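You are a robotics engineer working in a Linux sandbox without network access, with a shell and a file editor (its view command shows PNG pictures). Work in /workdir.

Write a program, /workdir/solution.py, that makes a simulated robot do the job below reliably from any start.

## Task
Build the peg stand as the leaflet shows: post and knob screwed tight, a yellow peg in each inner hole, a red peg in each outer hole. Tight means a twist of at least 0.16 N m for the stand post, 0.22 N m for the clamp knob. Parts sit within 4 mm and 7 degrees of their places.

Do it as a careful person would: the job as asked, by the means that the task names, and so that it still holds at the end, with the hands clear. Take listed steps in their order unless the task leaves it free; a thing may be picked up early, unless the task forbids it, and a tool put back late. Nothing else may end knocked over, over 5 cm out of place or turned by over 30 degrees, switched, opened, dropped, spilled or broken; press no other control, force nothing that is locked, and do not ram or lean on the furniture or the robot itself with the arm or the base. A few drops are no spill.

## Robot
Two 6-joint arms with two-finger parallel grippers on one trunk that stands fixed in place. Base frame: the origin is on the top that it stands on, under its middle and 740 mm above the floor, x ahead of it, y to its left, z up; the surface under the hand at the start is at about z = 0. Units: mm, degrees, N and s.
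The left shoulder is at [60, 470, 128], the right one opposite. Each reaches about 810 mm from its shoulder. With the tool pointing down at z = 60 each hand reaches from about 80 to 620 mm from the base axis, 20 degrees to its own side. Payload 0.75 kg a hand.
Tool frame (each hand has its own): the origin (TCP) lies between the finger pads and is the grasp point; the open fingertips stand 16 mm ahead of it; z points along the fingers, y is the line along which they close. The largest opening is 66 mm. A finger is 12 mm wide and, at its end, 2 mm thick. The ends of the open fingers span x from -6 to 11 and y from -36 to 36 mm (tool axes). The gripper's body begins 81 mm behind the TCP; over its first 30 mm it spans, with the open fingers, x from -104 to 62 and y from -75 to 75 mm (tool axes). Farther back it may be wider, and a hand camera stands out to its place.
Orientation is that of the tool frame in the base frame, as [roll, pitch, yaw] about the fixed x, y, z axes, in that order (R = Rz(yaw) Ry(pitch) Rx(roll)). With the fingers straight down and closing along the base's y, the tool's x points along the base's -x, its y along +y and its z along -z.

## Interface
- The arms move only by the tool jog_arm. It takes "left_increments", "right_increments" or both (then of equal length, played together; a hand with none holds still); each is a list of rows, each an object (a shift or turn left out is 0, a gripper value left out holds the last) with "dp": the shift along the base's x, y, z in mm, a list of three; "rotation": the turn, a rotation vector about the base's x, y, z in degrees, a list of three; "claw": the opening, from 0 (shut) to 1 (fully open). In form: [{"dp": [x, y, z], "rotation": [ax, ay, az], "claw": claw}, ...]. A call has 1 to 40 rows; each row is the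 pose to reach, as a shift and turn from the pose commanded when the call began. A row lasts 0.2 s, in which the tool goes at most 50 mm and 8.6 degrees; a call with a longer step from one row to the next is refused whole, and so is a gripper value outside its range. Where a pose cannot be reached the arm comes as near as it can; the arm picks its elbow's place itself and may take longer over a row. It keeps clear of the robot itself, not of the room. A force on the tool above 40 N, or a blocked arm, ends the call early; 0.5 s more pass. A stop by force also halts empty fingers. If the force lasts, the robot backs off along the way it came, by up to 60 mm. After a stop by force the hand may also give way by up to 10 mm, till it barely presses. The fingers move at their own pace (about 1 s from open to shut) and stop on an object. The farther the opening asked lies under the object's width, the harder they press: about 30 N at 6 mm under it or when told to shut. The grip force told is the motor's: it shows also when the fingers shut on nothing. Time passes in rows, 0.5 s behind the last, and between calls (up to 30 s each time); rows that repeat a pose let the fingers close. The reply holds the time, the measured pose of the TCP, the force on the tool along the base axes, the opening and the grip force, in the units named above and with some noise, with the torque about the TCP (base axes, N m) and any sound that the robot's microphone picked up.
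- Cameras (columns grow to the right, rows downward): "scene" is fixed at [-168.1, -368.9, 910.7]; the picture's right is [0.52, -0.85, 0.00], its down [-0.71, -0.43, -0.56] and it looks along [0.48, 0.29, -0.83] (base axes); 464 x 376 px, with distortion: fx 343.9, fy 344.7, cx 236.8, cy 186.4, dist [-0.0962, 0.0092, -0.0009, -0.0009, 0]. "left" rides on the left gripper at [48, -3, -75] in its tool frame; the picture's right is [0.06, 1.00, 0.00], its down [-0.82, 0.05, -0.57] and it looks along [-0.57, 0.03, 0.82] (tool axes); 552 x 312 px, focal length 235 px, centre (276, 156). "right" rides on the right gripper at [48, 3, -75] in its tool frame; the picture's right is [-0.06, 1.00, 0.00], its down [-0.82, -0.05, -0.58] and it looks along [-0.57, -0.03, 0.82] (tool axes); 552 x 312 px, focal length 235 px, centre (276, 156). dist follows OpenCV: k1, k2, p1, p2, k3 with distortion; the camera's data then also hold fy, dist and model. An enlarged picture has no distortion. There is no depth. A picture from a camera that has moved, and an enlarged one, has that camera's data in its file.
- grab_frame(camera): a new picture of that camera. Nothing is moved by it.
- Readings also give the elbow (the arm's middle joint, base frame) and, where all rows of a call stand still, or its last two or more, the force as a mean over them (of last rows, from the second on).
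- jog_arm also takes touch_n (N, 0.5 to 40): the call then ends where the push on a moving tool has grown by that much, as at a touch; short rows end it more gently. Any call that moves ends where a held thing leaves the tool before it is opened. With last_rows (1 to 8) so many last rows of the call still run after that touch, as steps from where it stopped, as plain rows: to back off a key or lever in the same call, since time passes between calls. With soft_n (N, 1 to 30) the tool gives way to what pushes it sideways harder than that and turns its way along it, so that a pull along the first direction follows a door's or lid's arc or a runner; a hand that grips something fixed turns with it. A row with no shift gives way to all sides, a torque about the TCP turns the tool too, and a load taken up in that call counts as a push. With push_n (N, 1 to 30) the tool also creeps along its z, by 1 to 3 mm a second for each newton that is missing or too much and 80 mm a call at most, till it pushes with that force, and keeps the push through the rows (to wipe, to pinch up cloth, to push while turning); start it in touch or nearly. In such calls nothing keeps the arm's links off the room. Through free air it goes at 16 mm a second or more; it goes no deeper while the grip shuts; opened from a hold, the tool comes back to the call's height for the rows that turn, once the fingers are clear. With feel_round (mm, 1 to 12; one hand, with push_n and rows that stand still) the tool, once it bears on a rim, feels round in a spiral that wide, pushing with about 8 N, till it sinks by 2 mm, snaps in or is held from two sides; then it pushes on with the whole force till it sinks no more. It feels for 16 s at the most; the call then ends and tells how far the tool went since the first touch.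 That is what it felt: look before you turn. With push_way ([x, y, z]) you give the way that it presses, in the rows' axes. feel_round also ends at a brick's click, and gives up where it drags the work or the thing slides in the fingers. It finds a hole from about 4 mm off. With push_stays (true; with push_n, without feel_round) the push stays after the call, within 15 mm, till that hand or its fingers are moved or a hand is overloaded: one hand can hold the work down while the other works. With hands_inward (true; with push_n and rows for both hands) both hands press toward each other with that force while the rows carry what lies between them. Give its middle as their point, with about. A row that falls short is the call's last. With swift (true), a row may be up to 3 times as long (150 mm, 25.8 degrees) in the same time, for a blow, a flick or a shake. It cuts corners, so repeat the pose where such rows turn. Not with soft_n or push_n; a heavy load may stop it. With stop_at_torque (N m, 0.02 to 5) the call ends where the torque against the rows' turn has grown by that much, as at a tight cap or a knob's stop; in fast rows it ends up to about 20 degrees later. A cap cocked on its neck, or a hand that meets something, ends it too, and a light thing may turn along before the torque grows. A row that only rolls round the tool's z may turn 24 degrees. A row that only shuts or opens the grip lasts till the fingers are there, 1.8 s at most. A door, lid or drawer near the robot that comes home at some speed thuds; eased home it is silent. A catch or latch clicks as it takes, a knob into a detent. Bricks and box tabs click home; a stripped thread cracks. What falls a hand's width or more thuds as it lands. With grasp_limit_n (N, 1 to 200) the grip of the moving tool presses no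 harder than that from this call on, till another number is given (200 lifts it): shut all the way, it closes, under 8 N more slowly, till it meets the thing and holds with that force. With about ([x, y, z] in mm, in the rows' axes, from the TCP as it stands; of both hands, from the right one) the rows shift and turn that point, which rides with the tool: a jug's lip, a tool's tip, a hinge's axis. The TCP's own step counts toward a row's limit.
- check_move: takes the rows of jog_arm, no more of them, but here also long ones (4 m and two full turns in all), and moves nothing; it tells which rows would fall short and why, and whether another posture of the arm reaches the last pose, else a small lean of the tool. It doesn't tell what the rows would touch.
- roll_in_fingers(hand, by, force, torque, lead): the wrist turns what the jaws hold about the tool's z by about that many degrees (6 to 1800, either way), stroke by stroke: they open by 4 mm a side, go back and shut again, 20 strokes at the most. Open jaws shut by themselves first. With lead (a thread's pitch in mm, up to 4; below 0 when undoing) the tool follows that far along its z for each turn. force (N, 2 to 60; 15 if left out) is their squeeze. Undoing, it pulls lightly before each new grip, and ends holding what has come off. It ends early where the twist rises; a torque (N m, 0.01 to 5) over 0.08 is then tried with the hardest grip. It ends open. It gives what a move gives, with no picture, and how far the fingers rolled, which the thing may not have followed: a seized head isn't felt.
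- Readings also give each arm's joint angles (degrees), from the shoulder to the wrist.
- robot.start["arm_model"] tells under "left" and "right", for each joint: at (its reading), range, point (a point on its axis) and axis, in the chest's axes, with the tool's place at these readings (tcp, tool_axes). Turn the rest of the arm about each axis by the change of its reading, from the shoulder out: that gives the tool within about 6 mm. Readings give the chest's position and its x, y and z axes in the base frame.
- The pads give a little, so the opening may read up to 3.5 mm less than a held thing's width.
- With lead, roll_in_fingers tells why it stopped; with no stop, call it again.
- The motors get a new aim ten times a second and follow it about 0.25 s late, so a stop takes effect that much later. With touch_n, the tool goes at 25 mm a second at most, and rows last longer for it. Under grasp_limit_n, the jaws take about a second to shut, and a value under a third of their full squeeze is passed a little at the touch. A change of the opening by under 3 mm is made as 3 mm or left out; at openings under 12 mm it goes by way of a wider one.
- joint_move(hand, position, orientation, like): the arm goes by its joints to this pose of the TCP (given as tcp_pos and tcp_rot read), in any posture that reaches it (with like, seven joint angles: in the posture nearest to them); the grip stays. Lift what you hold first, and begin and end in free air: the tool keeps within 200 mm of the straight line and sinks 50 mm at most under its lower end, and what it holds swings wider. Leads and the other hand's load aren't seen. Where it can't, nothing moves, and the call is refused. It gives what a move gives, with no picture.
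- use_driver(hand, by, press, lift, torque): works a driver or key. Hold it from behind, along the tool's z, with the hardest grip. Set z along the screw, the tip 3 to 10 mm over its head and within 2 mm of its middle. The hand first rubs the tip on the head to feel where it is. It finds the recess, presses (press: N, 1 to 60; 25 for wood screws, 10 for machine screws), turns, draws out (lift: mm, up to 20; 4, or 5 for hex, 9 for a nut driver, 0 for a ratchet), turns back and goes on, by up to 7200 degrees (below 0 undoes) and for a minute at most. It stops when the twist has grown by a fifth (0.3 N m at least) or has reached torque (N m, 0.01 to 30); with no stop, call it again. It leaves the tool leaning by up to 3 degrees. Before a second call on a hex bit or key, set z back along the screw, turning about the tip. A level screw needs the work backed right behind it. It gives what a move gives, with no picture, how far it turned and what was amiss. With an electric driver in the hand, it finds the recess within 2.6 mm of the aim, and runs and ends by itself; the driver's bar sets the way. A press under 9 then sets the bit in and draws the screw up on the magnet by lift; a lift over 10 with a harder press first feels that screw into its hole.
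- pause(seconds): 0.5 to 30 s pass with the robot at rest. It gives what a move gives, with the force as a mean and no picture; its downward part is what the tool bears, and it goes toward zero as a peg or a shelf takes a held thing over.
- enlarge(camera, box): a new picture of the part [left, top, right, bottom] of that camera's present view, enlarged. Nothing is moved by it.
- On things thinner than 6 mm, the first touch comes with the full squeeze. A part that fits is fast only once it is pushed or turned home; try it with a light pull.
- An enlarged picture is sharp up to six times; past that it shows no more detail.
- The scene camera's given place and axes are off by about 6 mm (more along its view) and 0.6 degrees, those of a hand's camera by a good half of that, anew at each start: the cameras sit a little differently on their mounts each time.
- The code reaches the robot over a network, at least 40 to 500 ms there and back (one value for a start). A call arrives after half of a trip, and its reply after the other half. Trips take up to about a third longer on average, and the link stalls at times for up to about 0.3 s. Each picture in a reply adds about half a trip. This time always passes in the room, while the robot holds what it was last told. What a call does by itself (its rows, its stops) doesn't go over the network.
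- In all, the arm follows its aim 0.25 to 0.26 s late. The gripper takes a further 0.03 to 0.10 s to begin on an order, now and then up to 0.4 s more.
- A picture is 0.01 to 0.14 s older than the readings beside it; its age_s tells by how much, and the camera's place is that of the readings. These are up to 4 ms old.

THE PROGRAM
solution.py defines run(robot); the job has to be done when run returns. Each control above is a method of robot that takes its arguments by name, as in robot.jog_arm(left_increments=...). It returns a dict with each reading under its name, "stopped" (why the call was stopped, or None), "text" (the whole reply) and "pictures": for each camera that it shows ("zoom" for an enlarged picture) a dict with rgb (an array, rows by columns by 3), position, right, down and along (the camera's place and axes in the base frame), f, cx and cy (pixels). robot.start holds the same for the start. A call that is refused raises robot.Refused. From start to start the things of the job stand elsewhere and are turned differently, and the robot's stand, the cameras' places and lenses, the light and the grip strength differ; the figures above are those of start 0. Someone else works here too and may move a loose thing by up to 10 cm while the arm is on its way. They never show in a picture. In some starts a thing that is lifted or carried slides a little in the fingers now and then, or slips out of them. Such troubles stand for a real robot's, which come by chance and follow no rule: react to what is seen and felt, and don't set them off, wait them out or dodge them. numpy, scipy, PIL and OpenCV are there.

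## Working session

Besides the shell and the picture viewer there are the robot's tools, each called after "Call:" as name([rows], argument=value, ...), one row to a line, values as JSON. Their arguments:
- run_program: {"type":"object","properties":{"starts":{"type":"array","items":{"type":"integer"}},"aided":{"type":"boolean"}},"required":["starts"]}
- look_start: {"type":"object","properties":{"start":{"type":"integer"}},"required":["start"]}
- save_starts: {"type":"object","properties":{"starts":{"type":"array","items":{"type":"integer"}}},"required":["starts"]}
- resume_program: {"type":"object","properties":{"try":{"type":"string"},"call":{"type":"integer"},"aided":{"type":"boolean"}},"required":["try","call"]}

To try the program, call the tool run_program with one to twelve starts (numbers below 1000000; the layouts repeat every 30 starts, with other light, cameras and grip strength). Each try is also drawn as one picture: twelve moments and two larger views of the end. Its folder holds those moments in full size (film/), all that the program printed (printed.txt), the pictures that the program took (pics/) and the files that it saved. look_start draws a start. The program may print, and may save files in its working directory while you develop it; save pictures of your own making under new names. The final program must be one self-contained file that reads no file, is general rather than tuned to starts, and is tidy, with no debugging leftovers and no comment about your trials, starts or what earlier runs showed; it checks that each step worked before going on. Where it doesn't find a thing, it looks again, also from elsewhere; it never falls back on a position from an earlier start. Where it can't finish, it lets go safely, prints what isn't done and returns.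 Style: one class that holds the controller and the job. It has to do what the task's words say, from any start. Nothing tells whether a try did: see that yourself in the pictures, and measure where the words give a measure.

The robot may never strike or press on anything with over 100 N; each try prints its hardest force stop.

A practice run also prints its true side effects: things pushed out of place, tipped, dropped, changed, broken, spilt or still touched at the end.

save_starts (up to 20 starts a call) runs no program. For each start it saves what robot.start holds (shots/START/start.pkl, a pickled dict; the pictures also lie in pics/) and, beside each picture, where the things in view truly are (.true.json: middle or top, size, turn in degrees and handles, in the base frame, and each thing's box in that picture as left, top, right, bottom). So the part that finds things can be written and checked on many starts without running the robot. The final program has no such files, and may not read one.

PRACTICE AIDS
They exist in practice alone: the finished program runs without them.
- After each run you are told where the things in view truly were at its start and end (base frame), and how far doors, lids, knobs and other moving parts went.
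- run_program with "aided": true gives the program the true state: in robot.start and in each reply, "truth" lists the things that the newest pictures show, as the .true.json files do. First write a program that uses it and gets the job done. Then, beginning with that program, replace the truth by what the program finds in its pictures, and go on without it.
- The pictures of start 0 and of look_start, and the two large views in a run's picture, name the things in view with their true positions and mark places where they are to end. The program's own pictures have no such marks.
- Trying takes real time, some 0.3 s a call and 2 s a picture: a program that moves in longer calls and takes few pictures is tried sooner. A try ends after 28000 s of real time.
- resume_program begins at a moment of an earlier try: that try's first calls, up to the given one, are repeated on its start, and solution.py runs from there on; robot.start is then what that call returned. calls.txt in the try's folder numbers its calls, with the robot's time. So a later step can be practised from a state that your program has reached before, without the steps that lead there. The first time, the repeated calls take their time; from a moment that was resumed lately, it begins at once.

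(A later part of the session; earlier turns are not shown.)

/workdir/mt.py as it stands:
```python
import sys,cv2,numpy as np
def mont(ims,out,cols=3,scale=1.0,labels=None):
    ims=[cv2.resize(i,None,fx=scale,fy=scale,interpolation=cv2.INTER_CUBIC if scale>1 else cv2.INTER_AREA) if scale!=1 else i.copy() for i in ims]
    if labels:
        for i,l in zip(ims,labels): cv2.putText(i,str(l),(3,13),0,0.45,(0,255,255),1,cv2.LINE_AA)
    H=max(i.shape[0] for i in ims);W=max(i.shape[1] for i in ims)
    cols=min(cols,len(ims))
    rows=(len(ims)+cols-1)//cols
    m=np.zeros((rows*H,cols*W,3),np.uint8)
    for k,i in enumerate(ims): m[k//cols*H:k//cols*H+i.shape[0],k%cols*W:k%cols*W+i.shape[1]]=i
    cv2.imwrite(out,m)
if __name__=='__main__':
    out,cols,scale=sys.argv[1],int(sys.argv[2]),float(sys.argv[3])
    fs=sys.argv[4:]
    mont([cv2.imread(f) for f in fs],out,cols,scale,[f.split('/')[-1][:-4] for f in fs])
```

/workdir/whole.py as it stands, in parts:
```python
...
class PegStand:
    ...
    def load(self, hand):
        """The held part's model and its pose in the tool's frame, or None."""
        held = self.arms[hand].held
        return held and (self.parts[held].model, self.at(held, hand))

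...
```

```bash
cd /workdir; P=runs/054_start255/pics; python mt.py v/m.png 5 0.33 $(for i in 163 168 170 178 179 184 186 190 194 197 198 199 200 204 206 207 217 219 221 224 225 229 230 240 241 242 248 249 256 261; do echo $P/${i}_zoom.png; done); python -c "
from PIL import Image; print(Image.open('v/m.png').size)"
```

```text
(1766, 1216)[ WARN:0@0.008] global loadsave.cpp:275 findDecoder imread_('runs/054_start255/pics/163_zoom.png'): can't open/read file: check file path/integrity
[ WARN:0@0.008] global loadsave.cpp:275 findDecoder imread_('runs/054_start255/pics/168_zoom.png'): can't open/read file: check file path/integrity
[ WARN:0@0.015] global loadsave.cpp:275 findDecoder imread_('runs/054_start255/pics/178_zoom.png'): can't open/read file: check file path/integrity
[ WARN:0@0.016] global loadsave.cpp:275 findDecoder imread_('runs/054_start255/pics/179_zoom.png'): can't open/read file: check file path/integrity
[ WARN:0@0.016] global loadsave.cpp:275 findDecoder imread_('runs/054_start255/pics/184_zoom.png'): can't open/read file: check file path/integrity
[ WARN:0@0.016] global loadsave.cpp:275 findDecoder imread_('runs/054_start255/pics/186_zoom.png'): can't open/read file: check file path/integrity
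[ WARN:0@0.016] global loadsave.cpp:275 findDecoder imread_('runs/054_start255/pics/190_zoom.png'): can't open/read file: check file path/integrity
[ WARN:0@0.016] global loadsave.cpp:275 findDecoder imread_('runs/054_start255/pics/194_zoom.png'): can't open/read file: check file path/integrity
[ WARN:0@0.016] global loadsave.cpp:275 findDecoder imread_('runs/054_start255/pics/197_zoom.png'): can't open/read file: check file path/integrity
[ WARN:0@0.016] global loadsave.cpp:275 findDecoder imread_('runs/054_start255/pics/198_zoom.png'): can't open/read file: check file path/integrity
[ WARN:0@0.022] global loadsave.cpp:275 findDecoder imread_('runs/054_start255/pics/200_zoom.png'): can't open/read file: check file path/integrity
[ WARN:0@0.022] global loadsave.cpp:275 findDecoder imread_('runs/054_start255/pics/204_zoom.png'): can't open/read file: check file path/integrity
[ WARN:0@0.022] global loadsave.cpp:275 findDecoder imread_('runs/054_start255/pics/206_zoom.png'): can't open/read file: check file path/integrity
[ WARN:0@0.022] global loadsave.cpp:275 findDecoder imread_('runs/054_start255/pics/207_zoom.png'): can't open/read file: check file path/integrity
[ WARN:0@0.022] global loadsave.cpp:275 findDecoder imread_('runs/054_start255/pics/217_zoom.png'): can't open/read file: check file path/integrity
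[ WARN:0@0.022] global loadsave.cpp:275 findDecoder imread_('runs/054_start255/pics/219_zoom.png'): can't open/read file: check file path/integrity
[ WARN:0@0.022] global loadsave.cpp:275 findDecoder imread_('runs/054_start255/pics/221_zoom.png'): can't open/read file: check file path/integrity
[ WARN:0@0.022] global loadsave.cpp:275 findDecoder imread_('runs/054_start255/pics/224_zoom.png'): can't open/read file: check file path/integrity
[ WARN:0@0.022] global loadsave.cpp:275 findDecoder imread_('runs/054_start255/pics/225_zoom.png'): can't open/read file: check file path/integrity
[ WARN:0@0.022] global loadsave.cpp:275 findDecoder imread_('runs/054_start255/pics/229_zoom.png'): can't open/read file: check file path/integrity
[ WARN:0@0.037] global loadsave.cpp:275 findDecoder imread_('runs/054_start255/pics/242_zoom.png'): can't open/read file: check file path/integrity
[ WARN:0@0.037] global loadsave.cpp:275 findDecoder imread_('runs/054_start255/pics/248_zoom.png'): can't open/read file: check file path/integrity
[ WARN:0@0.037] global loadsave.cpp:275 findDecoder imread_('runs/054_start255/pics/249_zoom.png'): can't open/read file: check file path/integrity
[ WARN:0@0.042] global loadsave.cpp:275 findDecoder imread_('runs/054_start255/pics/261_zoom.png'): can't open/read file: check file path/integrity
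Traceback (most recent call last):
  File "/workdir/mt.py", line 15, in <module>
    mont([cv2.imread(f) for f in fs],out,cols,scale,[f.split('/')[-1][:-4] for f in fs])
    ~~~~^^^^^^^^^^^^^^^^^^^^^^^^^^^^^^^^^^^^^^^^^^^^^^^^^^^^^^^^^^^^^^^^^^^^^^^^^^^^^^^^
  File "/workdir/mt.py", line 3, in mont
    ims=[cv2.resize(i,None,fx=scale,fy=scale,interpolation=cv2.INTER_CUBIC if scale>1 else cv2.INTER_AREA) if scale!=1 else i.copy() for i in ims]
         ~~~~~~~~~~^^^^^^^^^^^^^^^^^^^^^^^^^^^^^^^^^^^^^^^^^^^^^^^^^^^^^^^^^^^^^^^^^^^^^^^^^^^^^^^^^^^^^^^
cv2.error: OpenCV(4.12.0) /io/opencv/modules/imgproc/src/resize.cpp:4208: error: (-215:Assertion failed) !ssize.empty() in function 'resize'
```

View /workdir/v/m.png

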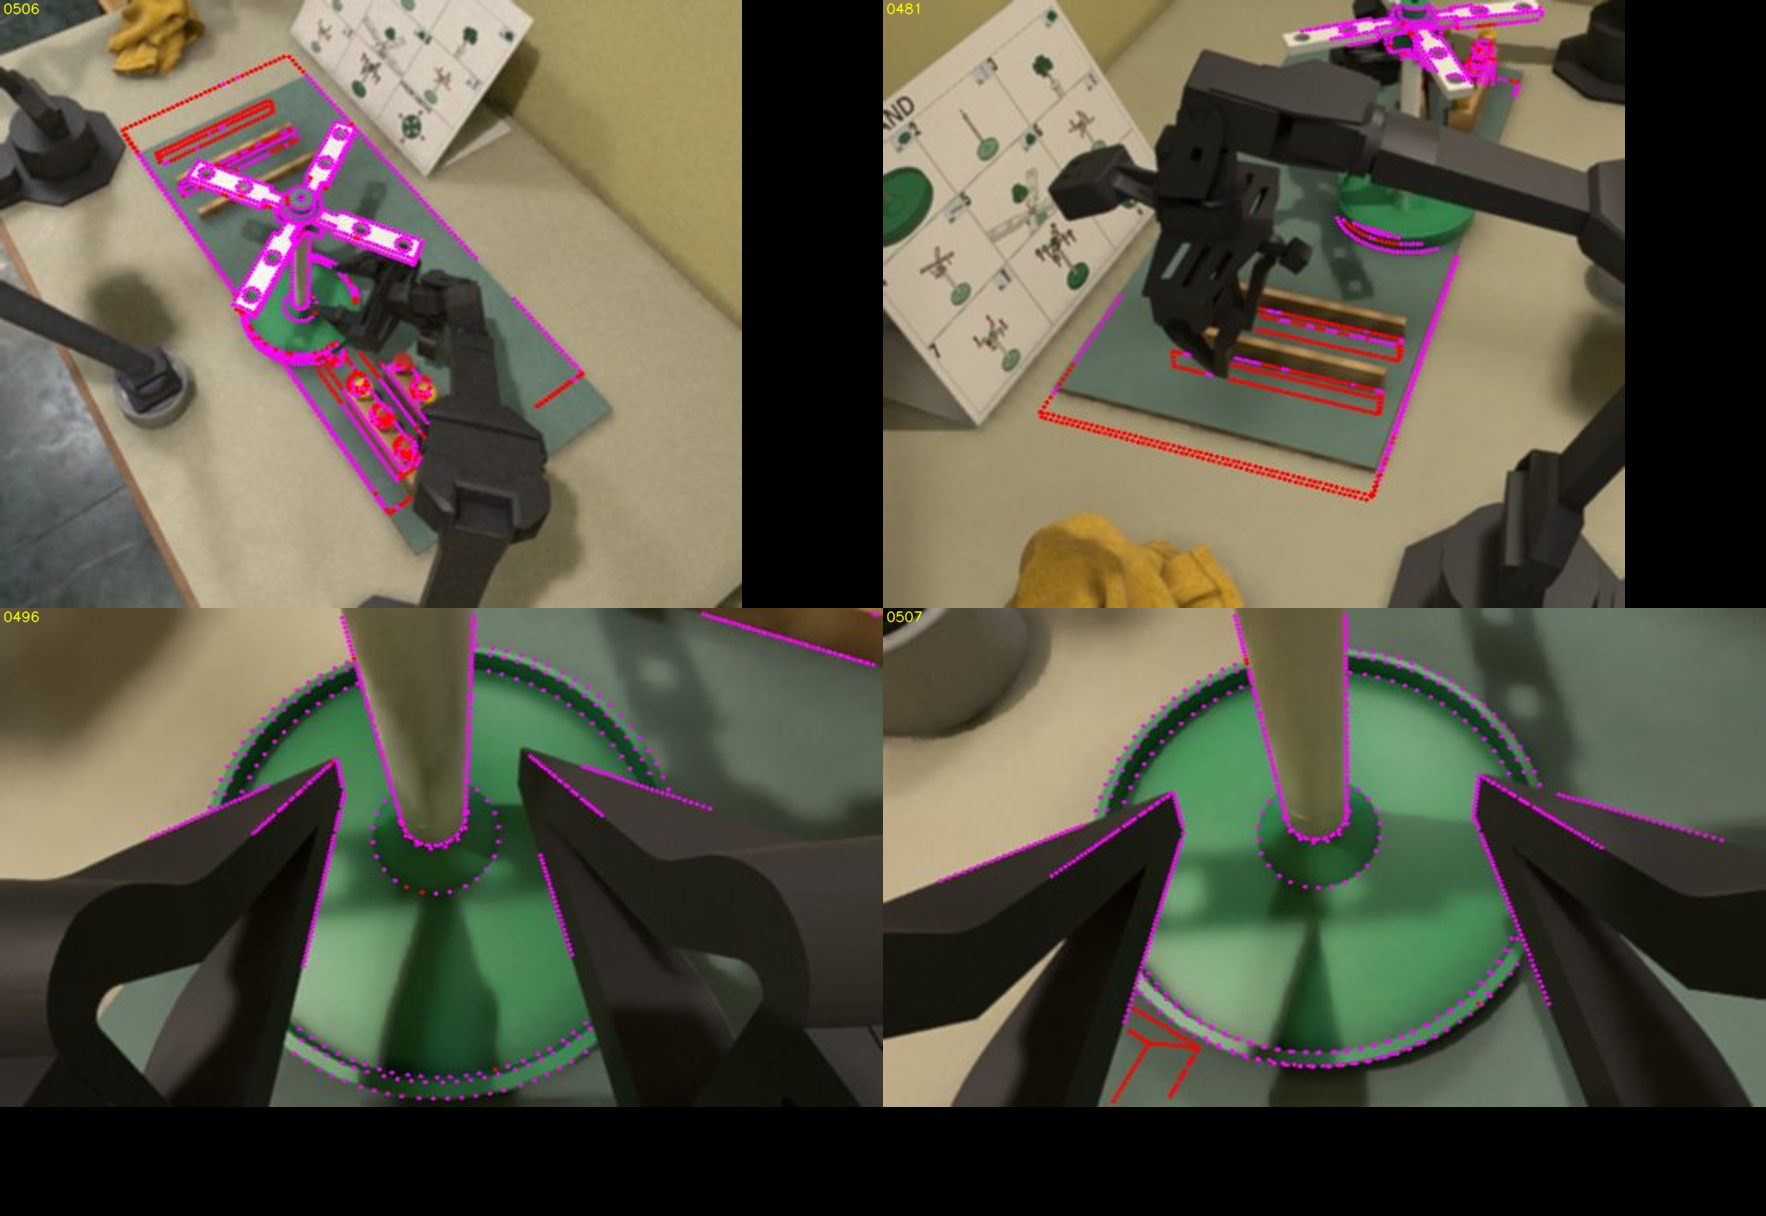

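```bash
cd /workdir; python - <<'E'
import glob,re,json
R='runs/054_start255'
fs=sorted(glob.glob(R+'/pics/*_zoom.png'),key=lambda f:int(re.findall(r'(\d+)_zoom',f)[0]))
calls=[l.split() for l in open(R+'/calls.txt')]
en=[c for c in calls if c[3]=='enlarge']
print(len(fs),len(en))
sel=[]
for f,c in zip(fs,en):
    if 270<float(c[1])<440:
        j=json.load(open(f[:-4]+'.json'))
        print(f.split('/')[-1],c[0],c[1],[round(x) for x in j.get('position',[0,0,0])]); sel.append(f)
open('v/sel.txt','w').write(' '.join(sel))
E
python mt.py v/m255.png 6 0.4 $(cut -d' ' -f1-30 v/sel.txt)
```

```text
491 491
193_zoom.png 163 278.7 [403, -21, 98]
199_zoom.png 168 294.1 [424, 88, 134]
201_zoom.png 170 296.0 [439, 85, 100]
209_zoom.png 178 305.7 [-104, -501, 804]
210_zoom.png 179 306.1 [-104, -501, 804]
216_zoom.png 184 318.9 [384, -58, 85]
218_zoom.png 186 320.8 [412, -44, 63]
222_zoom.png 190 326.6 [425, -32, 110]
227_zoom.png 194 333.1 [236, 43, 325]
230_zoom.png 197 338.7 [270, 267, 338]
231_zoom.png 198 339.1 [236, 43, 325]
232_zoom.png 199 339.4 [270, 267, 338]
233_zoom.png 200 339.7 [236, 43, 325]
238_zoom.png 204 347.4 [418, 215, 353]
240_zoom.png 206 349.0 [230, 42, 315]
241_zoom.png 207 349.2 [418, 215, 354]
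251_zoom.png 217 363.0 [418, 215, 354]
253_zoom.png 219 365.6 [418, 215, 354]
256_zoom.png 221 367.2 [418, 215, 354]
259_zoom.png 224 370.9 [418, 215, 354]
260_zoom.png 225 371.1 [418, 215, 354]
264_zoom.png 229 379.0 [252, 264, 308]
265_zoom.png 230 379.4 [252, 264, 308]
276_zoom.png 240 396.5 [133, 138, 300]
277_zoom.png 241 396.8 [133, 138, 300]
278_zoom.png 242 397.4 [-104, -501, 804]
279_zoom.png 243 397.7 [-104, -501, 804]
285_zoom.png 248 407.1 [135, 141, 299]
286_zoom.png 249 407.3 [135, 141, 299]
293_zoom.png 256 414.8 [266, 263, 311]
294_zoom.png 257 415.2 [266, 263, 311]
298_zoom.png 261 422.6 [418, 214, 309]
299_zoom.png 262 423.0 [418, 214, 309]
300_zoom.png 263 423.7 [-104, -501, 804]
301_zoom.png 264 424.1 [-104, -501, 804]
305_zoom.png 267 430.6 [280, 119, 418]
307_zoom.png 269 433.1 [239, 198, 422]
309_zoom.png 271 436.1 [239, 46, 418]
311_zoom.png 273 439.3 [426, 187, 419]
```

View /workdir/v/m255.png

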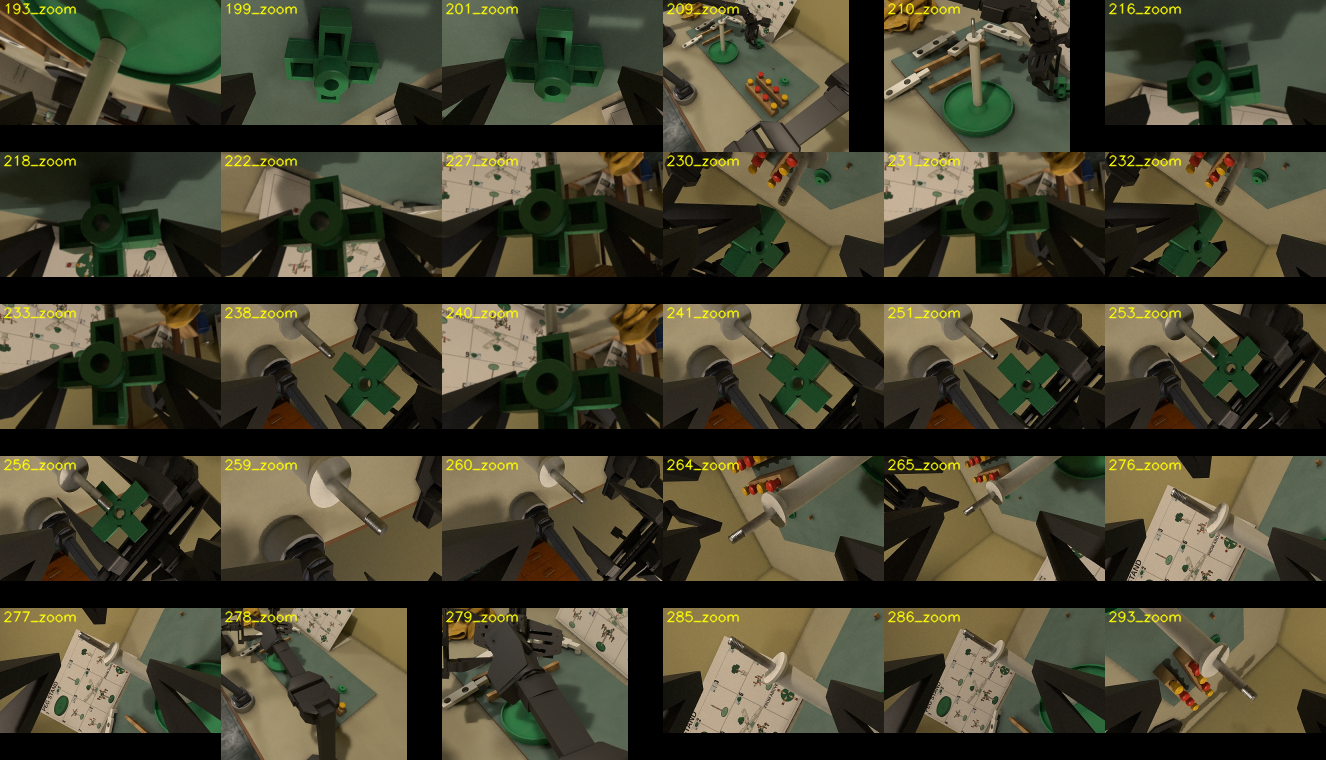

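```bash
cd /workdir; P=runs/054_start255/pics; python mt.py v/m255.png 3 1 $P/222_zoom.png $P/227_zoom.png $P/240_zoom.png $P/238_zoom.png $P/241_zoom.png $P/251_zoom.png $P/253_zoom.png $P/256_zoom.png $P/260_zoom.png; grep -n "def " src/j_hand.py; grep -n "HOLDS" -A28 src/f_grasp.py | head -70
```

```text
4:    def forget(self, name):
15:    def lose(self, name):
23:    def lookalikes(self, name):
27:    def check_hold(self, hand):
39:    def grip(self, hand, name, width, force=200):
48:    def pick(self, name, stance):
91:    def draw_out(self, hand, name):
101:    def let_go(self, hand, parent):
109:    def bring(self, hand, posture):
117:    def put_down(self, stance):
126:    def put_aside(self, hand):
140:    def regrip(self, giver):
150:    def steady(self, moved=1.0):
162:    def place(self, name):
170:    def watch(self, hand, point, avoid=()):
172:        def wish(ways):
179:    def sight_line(self, hand, point):
182:    def see_stand(self, hand, point, name=None):
194:    def insert(self, stance, socket):
199:        def rest():
204:        def tool(height):
207:        def offset():
211:        def mouth():
214:        def measure(shift, turned=None):
228:        def aim():
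235:        def sink(height, spare):
275:    def straighten(self, hand, name, hole):
281:    def check_seat(self, hand, name, in_view=False):
311:    def fit_part(self, kind):
11:PEG_HOLDS = [((0, 0, z), T[:3, 1], 25, *rest) for T in ROUND[:12] for z, *rest in ((74, 0, 0, 60), (68, 1, 70, 110))]
12:HOLDS = {"post": [((0, 0, z), Y, 22, abs(z - 105) / 60, 0, 180) for z in (75, 105, 135)],
13-         "hub": [((0, 0, 13), Y, 58, 0, 0, 180), ((-21, 0, 13), Y, 17, 0.8, -170, 180)],
14-         "knob": [((0, 0, 19), Y, 31.8, 0, 0, 70), ((0, 0, 14), Y, 31.8, 1, 80, 120), ((0, 0, 2), Y, 48.4, 3, 0, 180)],
15-         "arm": [((x, 0, -6), *rest, -170, 180) for x, *rest in ((45, Y, 27, 0), (89, Y, 27, 2.5), (43, Z, 11.3, 0.5), (89, Z, 11.3, 2.5))],
16:         **dict.fromkeys(PEGS, PEG_HOLDS)}
17-GOOD_ENOUGH, TOO_DEAR = 5.5, 14.0  # costs of a move: up to which it is made with one grasp, and at all
18-LEAST_ROOM = 7.0  # round a hand that takes or places a part; less will do for a peg, whose grasp is hard to change
19-ROOM_FOR = {kind: LEAST_ROOM - 3 * (kind in PEGS) for kind in SHAPES}
20-BACK, RISE = 55.0, 60.0  # how far the hand stands off before it grasps, and how far it lifts
21-
22-
23-def seat(on, places, depth, play, pivot, rest=0.0, gap=0.0, tip=(0, 0, 0), aim=0.7, keyed=False, snug=0.0):
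24-    """How a part fits on another. Its tip, aimed that closely, sinks by depth, the last of it snugly; it is let go
25-    from a gap and rests that much above its place until it is screwed down; it has some play about a pivot; and
26-    unless it is keyed, it may be turned any way about its axis."""
27-    return Record(on=on, places=places, depth=depth, play=spread(*play), pivot=np.array(pivot, float), rest=rest,
28-                  gap=gap, tip=np.array(tip, float), aim=aim, keyed=keyed, snug=snug)
29-
30-
31-SEATS = {"post": seat("foot", [pose(26.3 * Z)], 8.7, (0.3, (0.8, 0.8, 0)), 5 * Z, rest=5.0),
32-         "hub": seat("post", [pose(200 * Z)], 46.0, ((0.8, 0.8, 0.3), (0.7, 0.7, 4)), 0 * Z, gap=4.0),
33-         "arm": seat("hub", [Q @ pose([12.15, 0, 34]) for Q in QUARTERS], 18.0, ((0.4, 0.4, 0.8), (1.2, 2.5, 1.2)),
34-                     (6.5, 0, -20), tip=(6.5, 0, -29.6), keyed=True),
35-         "knob": seat("post", [pose(234 * Z)], 4.3, (0.7, (2, 2, 0)), 0 * Z, rest=7.7),
36-         **{colour: seat("arm", [pose([x, 0, -61.7]) @ QUARTERS[1]], 61.4, (0.5, (1.5, 1.5, 4)), 61 * Z, aim=1.0, keyed=True, snug=14.0)
37-            for colour, x in zip(PEGS, (63, 115))}}
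38-# What is screwed: the twist it needs (N m), the height of the TCP on it, its width there, its pitch, the most strokes.
39-SCREWS = {"post": Record(twist=0.16, height=208.0, width=32.0, pitch=1.25, strokes=11),
40-          "knob": Record(twist=0.22, height=24.5, width=31.8, pitch=1.0, strokes=17)}
41-
42-
43-@functools.lru_cache(maxsize=None)
44-def grasps(kind):
--
47:    for (centre, across, width, lever, least, most), side, depth in itertools.product(HOLDS[kind], (1, -1), (7, 11, 13.5)):
48-        hand = gripper(width + 3.6)
49-        for angle in np.arange(least, most + 1, 10) * DEG:
50-            way = hinge(across, -angle) @ (Y if across[2] else -Z)
51-            T = pose(centre, np.c_[np.cross(side * across, way), side * across, way]) @ pose([-1.5, 0, -depth])
52-            inside = carry(inverse(T), points)
53-            if clearance(hand.ends.planes, inside).min() > 1.3 and clearance(hand.bulk.planes, inside).min() > 5:
54-                found.append(Record(T=T, width=width, opening=float(np.clip(width + 16, 36, 66)), lever=lever,
55-                                    cost=((depth - 7) / 5) ** 2, tilt=abs(angle), askew=np.eye(4)))
56-    return found
57-
58-
59-@functools.lru_cache(maxsize=None)
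60-def loose_grasps(kind):
61-    """The grasps, and more with the hand leaning sideways, so that the part turns as the fingers close."""
62-    leans = [spin(X, angle * DEG, 7 * Z) for angle in (-14, 14)]
63-    return grasps(kind) + [Record(**{**vars(hold), "T": hold.T @ S, "askew": S, "cost": hold.cost + 4})
64-                           for hold in grasps(kind) for S in leans]
65-
66-
67-@functools.lru_cache(maxsize=None)
68-def lying(kind):
69-    """The poses over the mat's middle in which a part can be put down."""
70-    model, found = SHAPES[kind], []
71-    for R, level, period in RESTS[kind] + [(LYING, 0, 360)] * (kind == "hub"):
72-        if level < 50 and not (kind == "arm" and 0.3 < abs(R[2, 1]) < 0.9):
73-            T = lay_down(model, pose(R=R) @ pose(-model.middle), [])
74-            found += list(spin(Z, np.arange(0, period, 30) * DEG) @ T)
75-    return np.array(found)
```

View /workdir/v/m255.png

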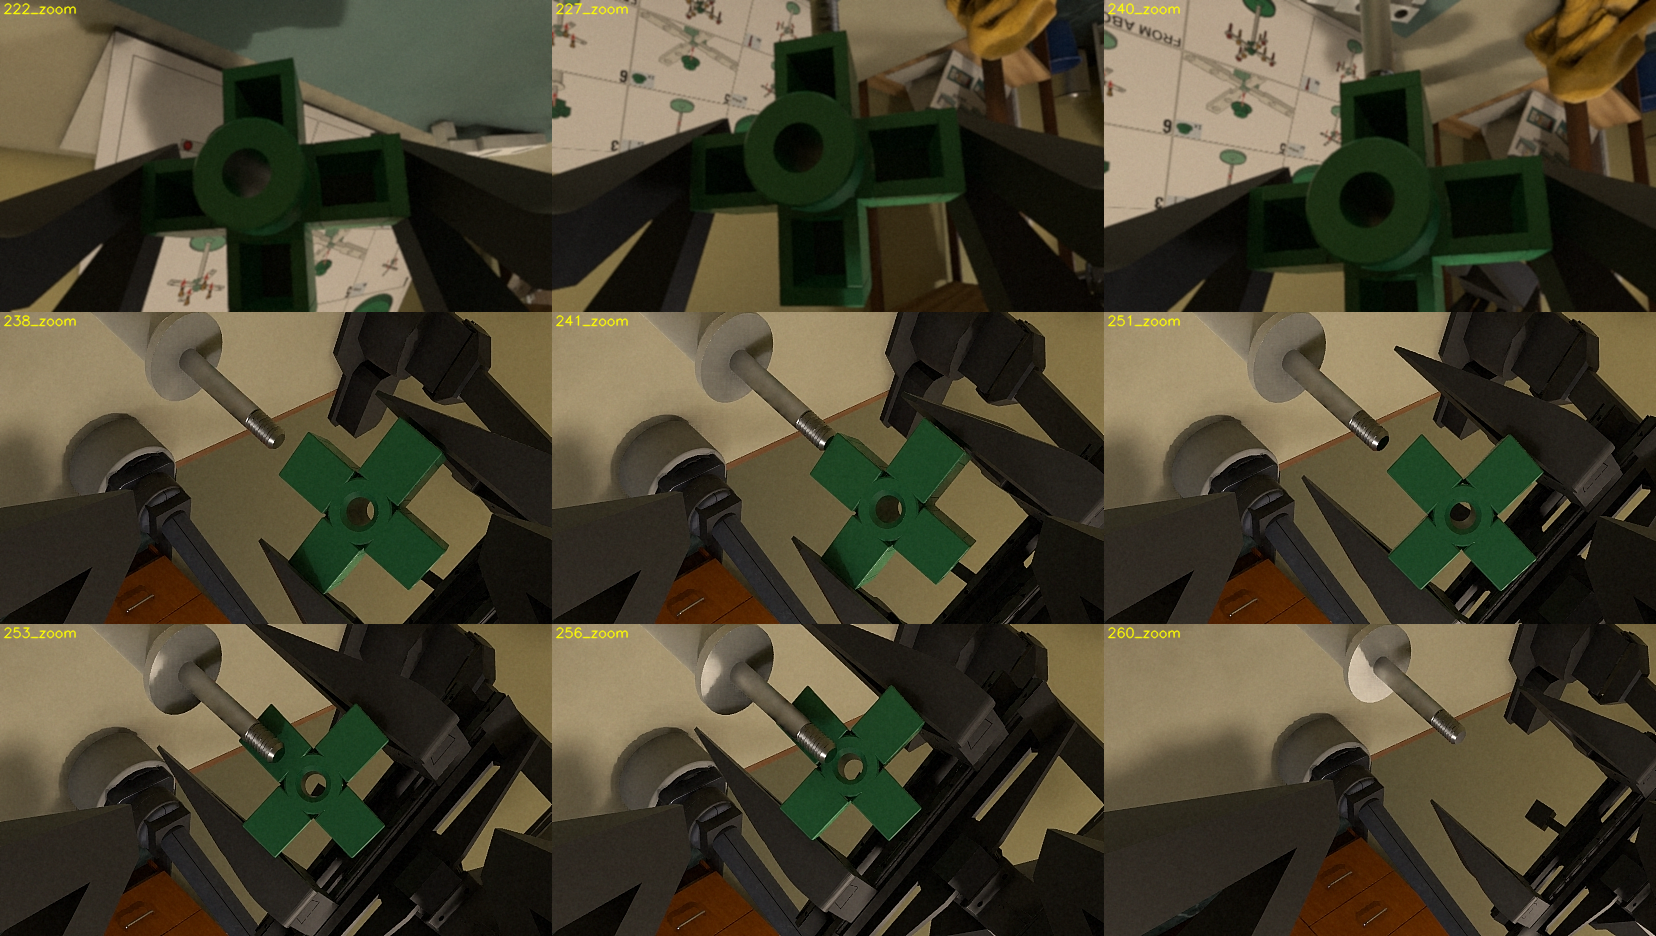

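```bash
cd /workdir; cat src/j_hand.py
```

```text
    # ------------------------------------------------------------ handling the parts

    def forget(self, name):
        """Forgets where a part is, so that it is sought again."""
        self.lost[name] = carry(self.at(name, "mat"), self.parts[name].model.middle)[:2]
        self.meant = {other: socket for other, socket in self.meant.items() if other == name}
        for other in self.family(name):
            del self.parts[other]
            self.seated.pop(other, None)
            self.tight.discard(other)
        for arm in self.arms.values():
            arm.held = None if arm.held == name else arm.held

    def lose(self, name):
        """Gives a step up because a part, or the foot with all on it, has to be sought."""
        if name == "foot":
            self.lost[name] = self.at(name, "mat")[:2, 3]
        else:
            self.forget(name)
        raise Trouble(f"the {name} is not where it was")

    def lookalikes(self, name):
        """The other poses in which a part would look nearly as it does now."""
        return self.parts[name].T @ LOOKALIKES.get(PARTS[name], ROUND[:0])

    def check_hold(self, hand):
        """Makes sure that the hand still has its part, and sees how that lies between the fingers."""
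        arm = self.arms[hand]
        name = arm.held
        loosen(self.world, name, spread((2.5, 0.2, 2.5), (1, 3, 1)), self.at(hand))
        if arm.opening < 6 or self.look(hand, name)[name] < FITS:
            self.set_jaws(hand, 0)
            if arm.opening < 6:
                self.lose(name)
            loosen(self.world, name, spread((5, 0.5, 5), (3, 4, 3)), self.at(hand))
            self.look(hand, name, spin(Y, np.r_[-48:0:8, 8:49:8] * DEG, 8 * Z) @ self.parts[name].T)

    def grip(self, hand, name, width, force=200):
        """Shuts the fingers on a part, and makes sure that they stop at its width."""
        before = self.arms[hand].opening
        self.set_jaws(hand, 0, force)
        if not -4.5 < self.arms[hand].opening - width < 2.5:
            self.set_jaws(hand, before)
            loosen(self.world, name, spread(3, 3))
            raise Trouble(f"the {name} is not rightly between the fingers")

    def pick(self, name, stance):
        """Takes a part from where it lies, or out of the other hand."""
        hand, hold, part = stance.hand, stance.hold, self.parts[name]
        arm, giver = self.arms[hand], part.parent if part.parent in HANDS else None
        if not giver:
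            self.park(other_hand(hand))
        self.set_jaws(hand, hold.opening)
        self.travel(hand, stance.backed)
        frame = pose() if giver else inverse(self.at(name)) @ stance.frame
        grasp, on_stand = frame @ hold.T, part.parent in PARTS
        planned = stance.frame @ hold.T
        for back, sd in ((20, spread((5, 5, 1.5), (2, 2, 5))), (0, spread(1, 0.5))):
            loosen(self.world, name, sd)
            fits = self.look(hand, name, self.lookalikes(name) if back else ())
            distance, angle = gap_between(planned, self.at(name) @ grasp)
            moved = distance > (30 if giver else 10) or angle > 10 * DEG
            if fits[name] < FITS + 0.18 * (moved and not on_stand) and not giver:
                self.lose(name)
            if moved:
                raise Trouble(f"the {name} lies otherwise than planned")
            stopped = self.glide(hand, self.at(name) @ grasp @ pose(-back * Z), pace=8 if back else 4)["stopped"]
        if not stopped:
            self.settle(hand, self.at(name) @ grasp, 1.6)
        try:
            if gap_between(self.at(hand), self.at(name) @ grasp)[0] > 7:
                raise Trouble(f"the {hand} hand does not get to the {name}")
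            self.grip(hand, name, hold.width)
        except Trouble:
            self.snags.extend(carry(planned, FINGERTIP + np.outer([-0.5, 0.5], hold.opening * Y)))
            raise
        if giver:
            self.let_go(giver, hand)
        elif on_stand:
            self.draw_out(hand, name)
        put(self.world, name, hand, hold.askew @ inverse(pose(R=frame[:3, :3]) @ hold.T), np.zeros(6))
        arm.held, arm.hold, arm.mishaps = name, hold, 0
        if giver:
            self.park(giver)
        else:
            self.retreat(hand, up=RISE - 20 * on_stand)
        loosen(self.world, name, spread((1.5, 0.3, 1.5), 1.5), self.at(hand))
        self.check_hold(hand)

    def draw_out(self, hand, name):
        """Begins to lift a part off the stand, and lets go if it does not come easily."""
        start = self.at(hand)
        for height in (10, 20):
            self.glide(hand, shifted(start, height * Z), pace=3, push=0 * Z)
            if self.at(hand)[2, 3] < start[2, 3] + height - 8:
                self.glide(hand, self.at(hand))
                self.set_jaws(hand, self.arms[hand].opening + 16)
                raise Trouble(f"the {name} sticks")

    def let_go(self, hand, parent):
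        """Leaves the held part on another frame and backs off."""
        arm = self.arms[hand]
        hand_over(self.world, arm.held, parent)
        arm.held = None
        self.set_jaws(hand, arm.hold.opening)
        self.retreat(hand, back=BACK)

    def bring(self, hand, posture):
        """Carries the held part to a posture, and makes sure that it still lies in the fingers as it did."""
        name, hold = self.arms[hand].held, self.held(hand)[0].T
        self.travel(hand, posture)
        self.check_hold(hand)
        if np.greater(gap_between(hold, self.at(hand, name)), (5, 6 * DEG)).any():
            raise Trouble(f"the {name} has shifted in the fingers")

    def put_down(self, stance):
        """Lowers the held part onto the mat from above its place, and lets go."""
        hand, name = stance.hand, self.arms[stance.hand].held
        for height, pace in ((10, 10), (-0.5, 2.5)):
            self.glide(hand, shifted(stance.frame, (height + stance.drop) * Z) @ self.at(hand, name), pace, push=0 * Z)
        self.let_go(hand, "mat")
        put(self.world, name, "mat", inverse(self.mat) @ stance.frame, spread(2, 2))
        self.meant = {}

    def put_aside(self, hand):
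        """Puts the held part down out of the way. After a mishap it is then sought anew, and after many it is let go
        just above the mat, however it is turned."""
        arm = self.arms[hand]
        name, anyhow = arm.held, arm.mishaps > MOST_MISHAPS
        self.park(other_hand(hand))
        stance = next(self.setdowns(hand, dangling(*self.load(hand)) if anyhow else lying(PARTS[name])), None)
        if stance is None:
            raise Trouble(f"no room to put the {name} down")
        (self.travel if anyhow else self.bring)(hand, stance.risen)
        self.put_down(stance)
        if arm.mishaps:
            self.forget(name)

    def regrip(self, giver):
        """Takes the held part anew, off the mat or with the other hand."""
        name = self.arms[giver].held
        self.park(other_hand(giver))
        stop, stance = self.change_of_grip(giver)
        self.bring(giver, stop.risen)
        if hasattr(stop, "drop"):
            self.put_down(stop)
        self.pick(name, stance)

    def steady(self, moved=1.0):
        """Starts the estimate of the stand, which may have moved, afresh from the way in which its parts must sit."""
        foot = self.parts["foot"]
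        loosen(self.world, "foot", spread((moved, moved, moved / 6), (moved / 6, moved / 6, 0)))
        if ground(1.1 * foot.T[:3, 3]):
            foot.T = pose([*foot.T[:2, 3], MAT_TOP], hinge(Z, bearing(foot.T[:3, 0])))
            reset(self.world, slice(foot.at.start + 2, foot.at.stop), spread(0.2, (0.1, 0.1, 0))[2:])
        for name in self.seated:
            seat = SEATS[PARTS[name]]
            put(self.world, name, self.seated[name].on, self.place(name), np.zeros(6))
            loosen(self.world, name, seat.play, self.at(name) @ pose(seat.pivot))

    def place(self, name):
        """The pose on its carrier that a seated part should have, turned about its axis as it is."""
        kind, socket = PARTS[name], self.seated[name]
        if kind == "arm":
            return socket.T @ spin(Y, (0 if "knob" in self.tight else 3) * DEG, SEATS[kind].pivot)
        rest = socket.proud + (name not in self.tight) * SEATS[kind].rest
        return socket.T @ pose(rest * Z, hinge(Z, bearing(self.parts[name].T[:3, 0]) - bearing(socket.T[:3, 0])))

    def watch(self, hand, point, avoid=()):
        """Brings a hand to where it sees a point of the stand from the side, and not along ways to avoid."""
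        def wish(ways):
            level = unit(ways * [1, 1, 0])
            return ((np.arcsin(-ways[:, 2]) - 20 * DEG) / (14 * DEG)) ** 2 + sum(3 * (level @ way) ** 4 for way in avoid)

        self.set_jaws(hand, 66)
        self.travel(hand, self.viewpoint(hand, point + np.array([[0, 0, 2], [0, 0, 12], [0, 0, 24]]), (175, 220), wish))

    def sight_line(self, hand, point):
        return unit((point - self.at(hand + " camera")[:3, 3]) * [1, 1, 0])

    def see_stand(self, hand, point, name=None):
        """Looks at the stand round a point; the hub may have turned, and so may the named part.

        Gives how well the parts fit, and under "stand" how well the rest of the stand does."""
        fits = self.match(self.picture(hand, [point], 60), name, self.lookalikes(name) if name else ())
        if "hub" in self.seated and "knob" not in self.tight and fits.get("hub", 1) < FITS:
            self.steady()
            turns = self.parts["hub"].T @ spin(Z, np.array([-40, -30, -20, -10, 10, 20, 30, 40]) * DEG)
            fits = self.match(self.picture(hand, [point], 110), "hub", turns)
        fits["stand"] = np.mean([fits[part] for part in ("foot", *self.seated) if part in fits and part != name] or 0)
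        return fits

    def insert(self, stance, socket):
        """Puts the held part in its place under the other hand's eye, lets go, and sees that it sits."""
        hand, helper, name = stance.hand, other_hand(stance.hand), self.arms[stance.hand].held
        seat = SEATS[PARTS[name]]

        def rest():
            turned = bearing(self.at(name, socket.on)[:3, 0]) - bearing(socket.T[:3, 0])
            turned -= seat.keyed * wrap(turned, 2 * math.pi / len(ALIKE[PARTS[name]]))
            return self.at(socket.on) @ socket.T @ pose(seat.rest * Z, hinge(Z, turned))

        def tool(height):
            return rest() @ pose(height * Z) @ self.at(hand, name)

        def offset():
            T = inverse(rest()) @ self.at(name)
            return carry(T, seat.tip) - seat.tip, norm(turn_vector(T))

        def mouth():
            return carry(rest(), seat.tip + seat.depth * Z)

        def measure(shift, turned=None):
            if self.arms[hand].opening < 6:
                self.lose(name)
            loosen(self.world, name, spread((shift, 0.1, shift), (shift / 2, 1.5 * shift, shift / 2)), self.at(hand))
            fits = self.see_stand(helper, mouth(), turned)
            if fits["stand"] < 0.8 * FITS:
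                self.steady(4)
                fits = self.see_stand(helper, mouth())
            if turned and fits["stand"] < 0.8 * FITS:
                self.lose("foot")
            if offset()[1] > 30 * DEG:
                raise Trouble(f"the {name} lies otherwise in the hand than planned")
            return min(fits[name], fits[socket.on]) > FITS

        def aim():
            for height in (9, 6, 3.5, 12, 6, 3.5, 12, 6, 3.5):
                self.glide(hand, tool(seat.depth + height), pace=4)
                miss, angle = offset()
                if height < 7 and norm(miss[:2]) < seat.aim and angle < 1.5 * DEG:
                    break

        def sink(height, spare):
            for lower in (0, 2):
                way = offset()[0][2] - height + lower
                if way > 20:
                    self.glide(hand, tool(height), pace=4, push=0 * Z)
                else:
                    self.glide(hand, shifted(self.at(hand), -way * rest()[:3, 2]), pace=2.5, push=-lower * (way < seat.snug > height) * Z)
                loosen(self.world, "foot", spread(0.7, (0.2, 0.2, 0.5)))
                loosen(self.world, socket.on, spread(0.2, 1.5 if socket.on == "hub" else 0.2))
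                measure(1)
                if offset()[0][2] < height + spare:
                    return True
            return False

        self.park(helper)
        self.travel(hand, stance.risen)
        self.meant, avoid = {name: socket}, [unit(np.cross(Z, self.at(hand)[:3, 1]))]
        for attempt in range(6):
            self.steady()
            self.check_hold(hand)
            if attempt % 2 == 0:
                self.watch(helper, mouth(), avoid)
                avoid = [self.sight_line(helper, mouth())]
            if measure(1, name):
                self.glide(hand, tool(seat.depth + 12), pace=4)
                self.match(self.picture(hand, [mouth()], 50))
                measure(0.3)
                aim()
                entered = seat.depth < 10 or sink(0.9 * seat.depth - 5.5, 3)
                if entered and (sink(seat.gap or -1.5, 3.5 + seat.gap / 4) or offset()[0][2] < seat.snug):
                    break
                self.retreat(hand, up=seat.depth + 14 - offset()[0][2], pace=5)
        else:
            raise Trouble(f"the {name} does not go in")
        if seat.on == "arm":
            self.straighten(hand, socket.on, carry(socket.T, seat.pivot))
        self.let_go(hand, socket.on)
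        self.seated[name] = socket
        self.check_seat(helper, name, in_view=True)

    def straighten(self, hand, name, hole):
        """Eases off the peg that the hand has put in an arm's hole, and with it turns that arm to the middle of its play."""
        self.match(self.picture("scene", carry(self.at("hub"), ring(150, 30, 8))))
        askew = carry(inverse(self.place(name)) @ self.parts[name].T, hole)[1]
        self.glide(hand, shifted(self.at(hand), 1.5 * Z - np.clip(askew, -5, 5) * self.at(name)[:3, 1]), pace=1.5, slack=np.inf)

    def check_seat(self, hand, name, in_view=False):
        """Sees that a part sits in its place, if need be from other sides; else it counts as loose again.

        Of a snug part, it notes how far that still has to be pressed. Pressing may tilt it, which takes two views to see."""
        seat, socket = SEATS[PARTS[name]], self.seated[name]
        pressed, avoid, socket.proud = socket.presses > 0, [self.at(socket.on)[:3, 0]] * (seat.on == "arm"), 0.0
        for side in range(3):
            self.steady(2 + side)
            loosen(self.world, name, spread((1, 1, 4), (2 + 2 * pressed, 2 + 2 * pressed, 0)))
            point = carry(self.at(name), seat.pivot)
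            for _ in range(1 + pressed):
                if not in_view:
                    self.watch(hand, point, avoid)
                avoid.append(self.sight_line(hand, point))
                fits, in_view = self.see_stand(hand, point, name), False
            error = inverse(self.place(name)) @ self.parts[name].T
            miss = carry(error, seat.pivot) - seat.pivot
            upright = angle_between(error[:3, 2], Z) < (6.5 - pressed * (side < 2)) * DEG
            if fits[name] > FITS + 0.1 * (side < 2) and norm(miss[:2]) < 5 and upright:
                socket.proud = miss[2] if seat.snug and miss[2] > 1.3 + 0.4 * socket.presses else 0.0
                if -5 < miss[2] - socket.proud < 3:
                    return
        if fits[name] < FITS:
            self.lose(name if fits["stand"] > 0.8 * FITS else "foot")
        if name in self.tight:
            self.tight.discard(name)
        else:
            del self.seated[name]
        raise Trouble(f"the {name} does not sit in its place")

    def fit_part(self, kind):
        """Brings one more part of a kind into its place."""
        hand, wanted = next((hand for hand in HANDS if self.arms[hand].held), None), None
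        if not hand:
            name, wanted, stance = self.next_pick(kind)
            self.pick(name, stance or self.any_pick(name))
        for _ in range(5):
            hand = next(hand for hand in HANDS if self.arms[hand].held)
            options = [(self.insertions(hand, self.arms[hand].held, socket, self.held(hand), ROOM_FOR[kind] - 2).best(0), socket)
                       for socket in self.sockets(kind)]
            options = [(stance.cost - 3 * (wanted is not None and (socket.on, socket.index) == (wanted.on, wanted.index)), stance, socket)
                       for stance, socket in options if stance and stance.cost < GOOD_ENOUGH + 2]
            if options:
                return self.insert(*min(options, key=lambda option: option[0])[1:])
            self.regrip(hand)
        raise Trouble(f"no grasp puts the {kind} in its place")
```

```bash
cd /workdir; cat src/h_job.py; grep -n "def " src/g_job.py src/f_find.py src/e_world.py
```

```text
    # ------------------------------------------------------------ finding the parts

    def look_down(self, hand, spot):
        """A picture of a spot on the table (in the mat's frame) from as steeply above as the hand can get."""
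        point = carry(self.mat, [*spot, 20])
        self.travel(hand, self.viewpoint(hand, [point], (400, 440), lambda way: (np.arccos(-way[:, 2]) / (14 * DEG)) ** 2))
        if not self.arms[hand].oriented:
            wide = self.picture(hand)
            self.arms[hand].oriented = self.see_fingers(wide)
            self.orient(wide, 90, 9)
            self.match(wide)
        lens = self.lenses[hand]
        corners = sight_lines(lens, lens.size * [[0.2, 0], [0.8, 0.6]]) * 400
        view = self.picture(hand, carry(self.at(hand + " camera"), corners), 0)
        self.match(view)
        return view

    def overlook(self, *areas):
        """Pictures from the fixed camera of areas (x from, x to, y from, y to) in the mat's frame."""
        views = [self.picture("scene", carry(self.mat, block(*area, 0, 40))) for area in areas]
        for view in views:
            self.match(view)
        return views

    def see_mat(self, moved):
        """Sees where the mat, which may have been dragged along, lies now; if it fits badly there, seeks it farther off."""
        loosen(self.world, "mat", spread((moved, moved, 0), (0, 0, moved / 8)), self.mat)
        view, = self.overlook((-230, 200, -430, 430))
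        if np.mean([sight.quality for sight in view.sights if sight.name == "mat"] or 0) < FITS + 0.1:
            loosen(self.world, "mat", spread((40, 40, 0), (0, 0, 5)), self.mat)
            self.orient(view, 100, 10)
            self.overlook((-230, 200, -430, 430))

    def recognise(self, views, names=PARTS):
        """Seeks the missing parts in pictures: first those that fit well, then those that fit less well."""
        for view in views:
            colour_maps(view)
        for least in (0.66, 0.54):
            absent = set()
            for name in [name for name in names if name not in self.parts]:
                kind = PARTS[name]
                known = [(part.model, self.at(other, "mat")) for other, part in self.parts.items()]
                found = None if kind in absent else find_part(views, kind, known, least)
                if found is None:
                    absent.add(kind)
                    continue
                part = self.parts[name] = put(self.world, name, "mat", found.T, np.zeros(6), SHAPES[kind])
                self.world.cov[part.at, part.at] = 3 * found.cov
                loosen(self.world, name, spread(1.5, 0.7))

    def survey(self):
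        """Finds the mat, and then the parts, with both hands above the height of a standing post."""
        view = self.picture("scene")
        self.table = self.mat = find_mat(view, view.told, pose([380, 0, 0]), 200, np.arange(-30, 31) * DEG)
        put(self.world, "mat", None, self.mat, spread((20, 20, 0.3), (0.05, 0.05, 1.5)))
        for hand, arm in self.arms.items():
            raised = arm.q.copy()
            while chain(hand, raised)[0][2, 3] < CANOPY + 40 and raised[1] > JOINT_RANGE[1, 0]:
                raised[1] -= DEG
            self.swing(hand, raised)
        self.floor, views = CANOPY, []
        try:
            for hand in reversed(HANDS):
                self.park(other_hand(hand))
                views += [self.look_down(hand, spot) for spot in SPOTS[hand]]
                self.recognise(views, ["foot"])
            self.park("left")
            self.orient(self.picture("scene", carry(self.mat, MAT.corners), 30), 60, 2)
            self.recognise(views + self.overlook((-230, 200, -430, 10), (-230, 200, -10, 430)))
            self.table = self.mat
            for name in PARTS:
                if name not in self.parts:
                    self.seek(name, (-150, 170) if PARTS[name] == "arm" else (0, -150), views)
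        finally:
            self.floor = 0.0

    def seek(self, name, near, views=()):
        """Looks for a part from more and more places, the nearest to a spot (in the mat's frame) first."""
        views = list(views)
        for spot in [near, *sorted(SEARCH, key=lambda spot: norm(np.subtract(spot, near)))]:
            hand = min(HANDS, key=lambda h: norm(carry(self.mat, [*spot, 0]) - SHOULDER[h]))
            self.park(other_hand(hand))
            try:
                views.append(self.look_down(hand, spot))
            except Trouble:
                continue
            self.recognise(views[-6:])
            if name in self.parts:
                return
        raise Trouble(f"cannot find the {name}")
src/g_job.py:18:    def __init__(self, robot):
src/g_job.py:38:    def read(self, reply):
src/g_job.py:54:    def at(self, name, within=None):
src/g_job.py:57:    def lead(self, hand, path, push=None, **options):
src/g_job.py:79:    def roll(self, hand, angle, step, **options):
src/g_job.py:85:    def glide(self, hand, goal, pace=20.0, slack=6.0, **options):
src/g_job.py:98:    def retreat(self, hand, up=0.0, back=0.0, pace=8.0):
src/g_job.py:102:    def settle(self, hand, goal, within):
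src/g_job.py:112:    def set_jaws(self, hand, opening, force=200):
src/g_job.py:116:    def hop(self, hand, goal):
src/g_job.py:130:    def swing(self, hand, goal):
src/g_job.py:155:    def obstacles(self, hand, ignore=()):
src/g_job.py:165:    def load(self, hand):
src/g_job.py:170:    def gap(self, model, T, obstacles, limit):
src/g_job.py:175:    def room(self, hand, q, obstacles, opening=None, load=None, nimble=0.0):
src/g_job.py:188:    def route(self, hand, goal, wanted, attempts):
src/g_job.py:196:        def free(q):
src/g_job.py:201:        def clear(a, b):
src/g_job.py:205:        def step_aside(q, length):
src/g_job.py:232:    def travel(self, hand, goal):
src/g_job.py:243:    def park(self, hand):
src/g_job.py:256:    def picture(self, camera, points=None, margin=12.0):
src/g_job.py:277:    def see_fingers(self, view):
src/g_job.py:287:    def orient(self, view, reach, degrees):
src/g_job.py:297:    def rate(self, view, name, T):
src/g_job.py:305:    def match(self, view, name=None, rivals=()):
src/g_job.py:328:    def sunk(self, name):
src/g_job.py:333:    def family(self, name):
src/g_job.py:337:    def look(self, hand, name, rivals=()):
src/g_job.py:340:    def viewpoint(self, hand, points, distances, wish):
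src/f_find.py:5:def grid_on(view, frame, half, step):
src/f_find.py:11:def fill_outline(image, points, value=1.0):
src/f_find.py:15:def local_contrast(image, valid, radius):
src/f_find.py:21:def find_mat(view, C, guess, reach, turns):
src/f_find.py:54:def colour_maps(view):
src/f_find.py:72:def other_colour(sight, kind):
src/f_find.py:79:def mosaic(views, colour, level, known):
src/f_find.py:97:def templates(kind, rest):
src/f_find.py:113:def height_under(points, supports):
src/f_find.py:122:def lay_down(model, T, known):
src/f_find.py:132:def test_pose(views, kind, T, sd, known):
src/f_find.py:156:def find_part(views, kind, known, least):
src/e_world.py:6:def reserve(world, sd):
src/e_world.py:13:def put(world, name, parent, T, sd, model=None):
src/e_world.py:23:def reset(world, at, sd):
src/e_world.py:28:def locate(world, name, delta=None, known=None):
src/e_world.py:49:def where(world, name, within=None):
src/e_world.py:54:def fade(world, arm, travel):
src/e_world.py:63:def loosen(world, name, sd, frame=None):
src/e_world.py:70:def hand_over(world, name, parent):
src/e_world.py:80:def absorb(world, delta, cov):
src/e_world.py:89:def correct(world, rows, misses, sd):
src/e_world.py:95:def relative(world, sight, delta, known):
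src/e_world.py:101:def find_edges(world, sight, delta, known):
src/e_world.py:116:def pixel_rows(view, seen):
src/e_world.py:122:def pixel_doubt(sight, T, J, cov):
src/e_world.py:127:def sighting(view, name, model):
src/e_world.py:131:def rough_fit(world, sights):
src/e_world.py:156:def fit(world, sights, least=0.55):
```

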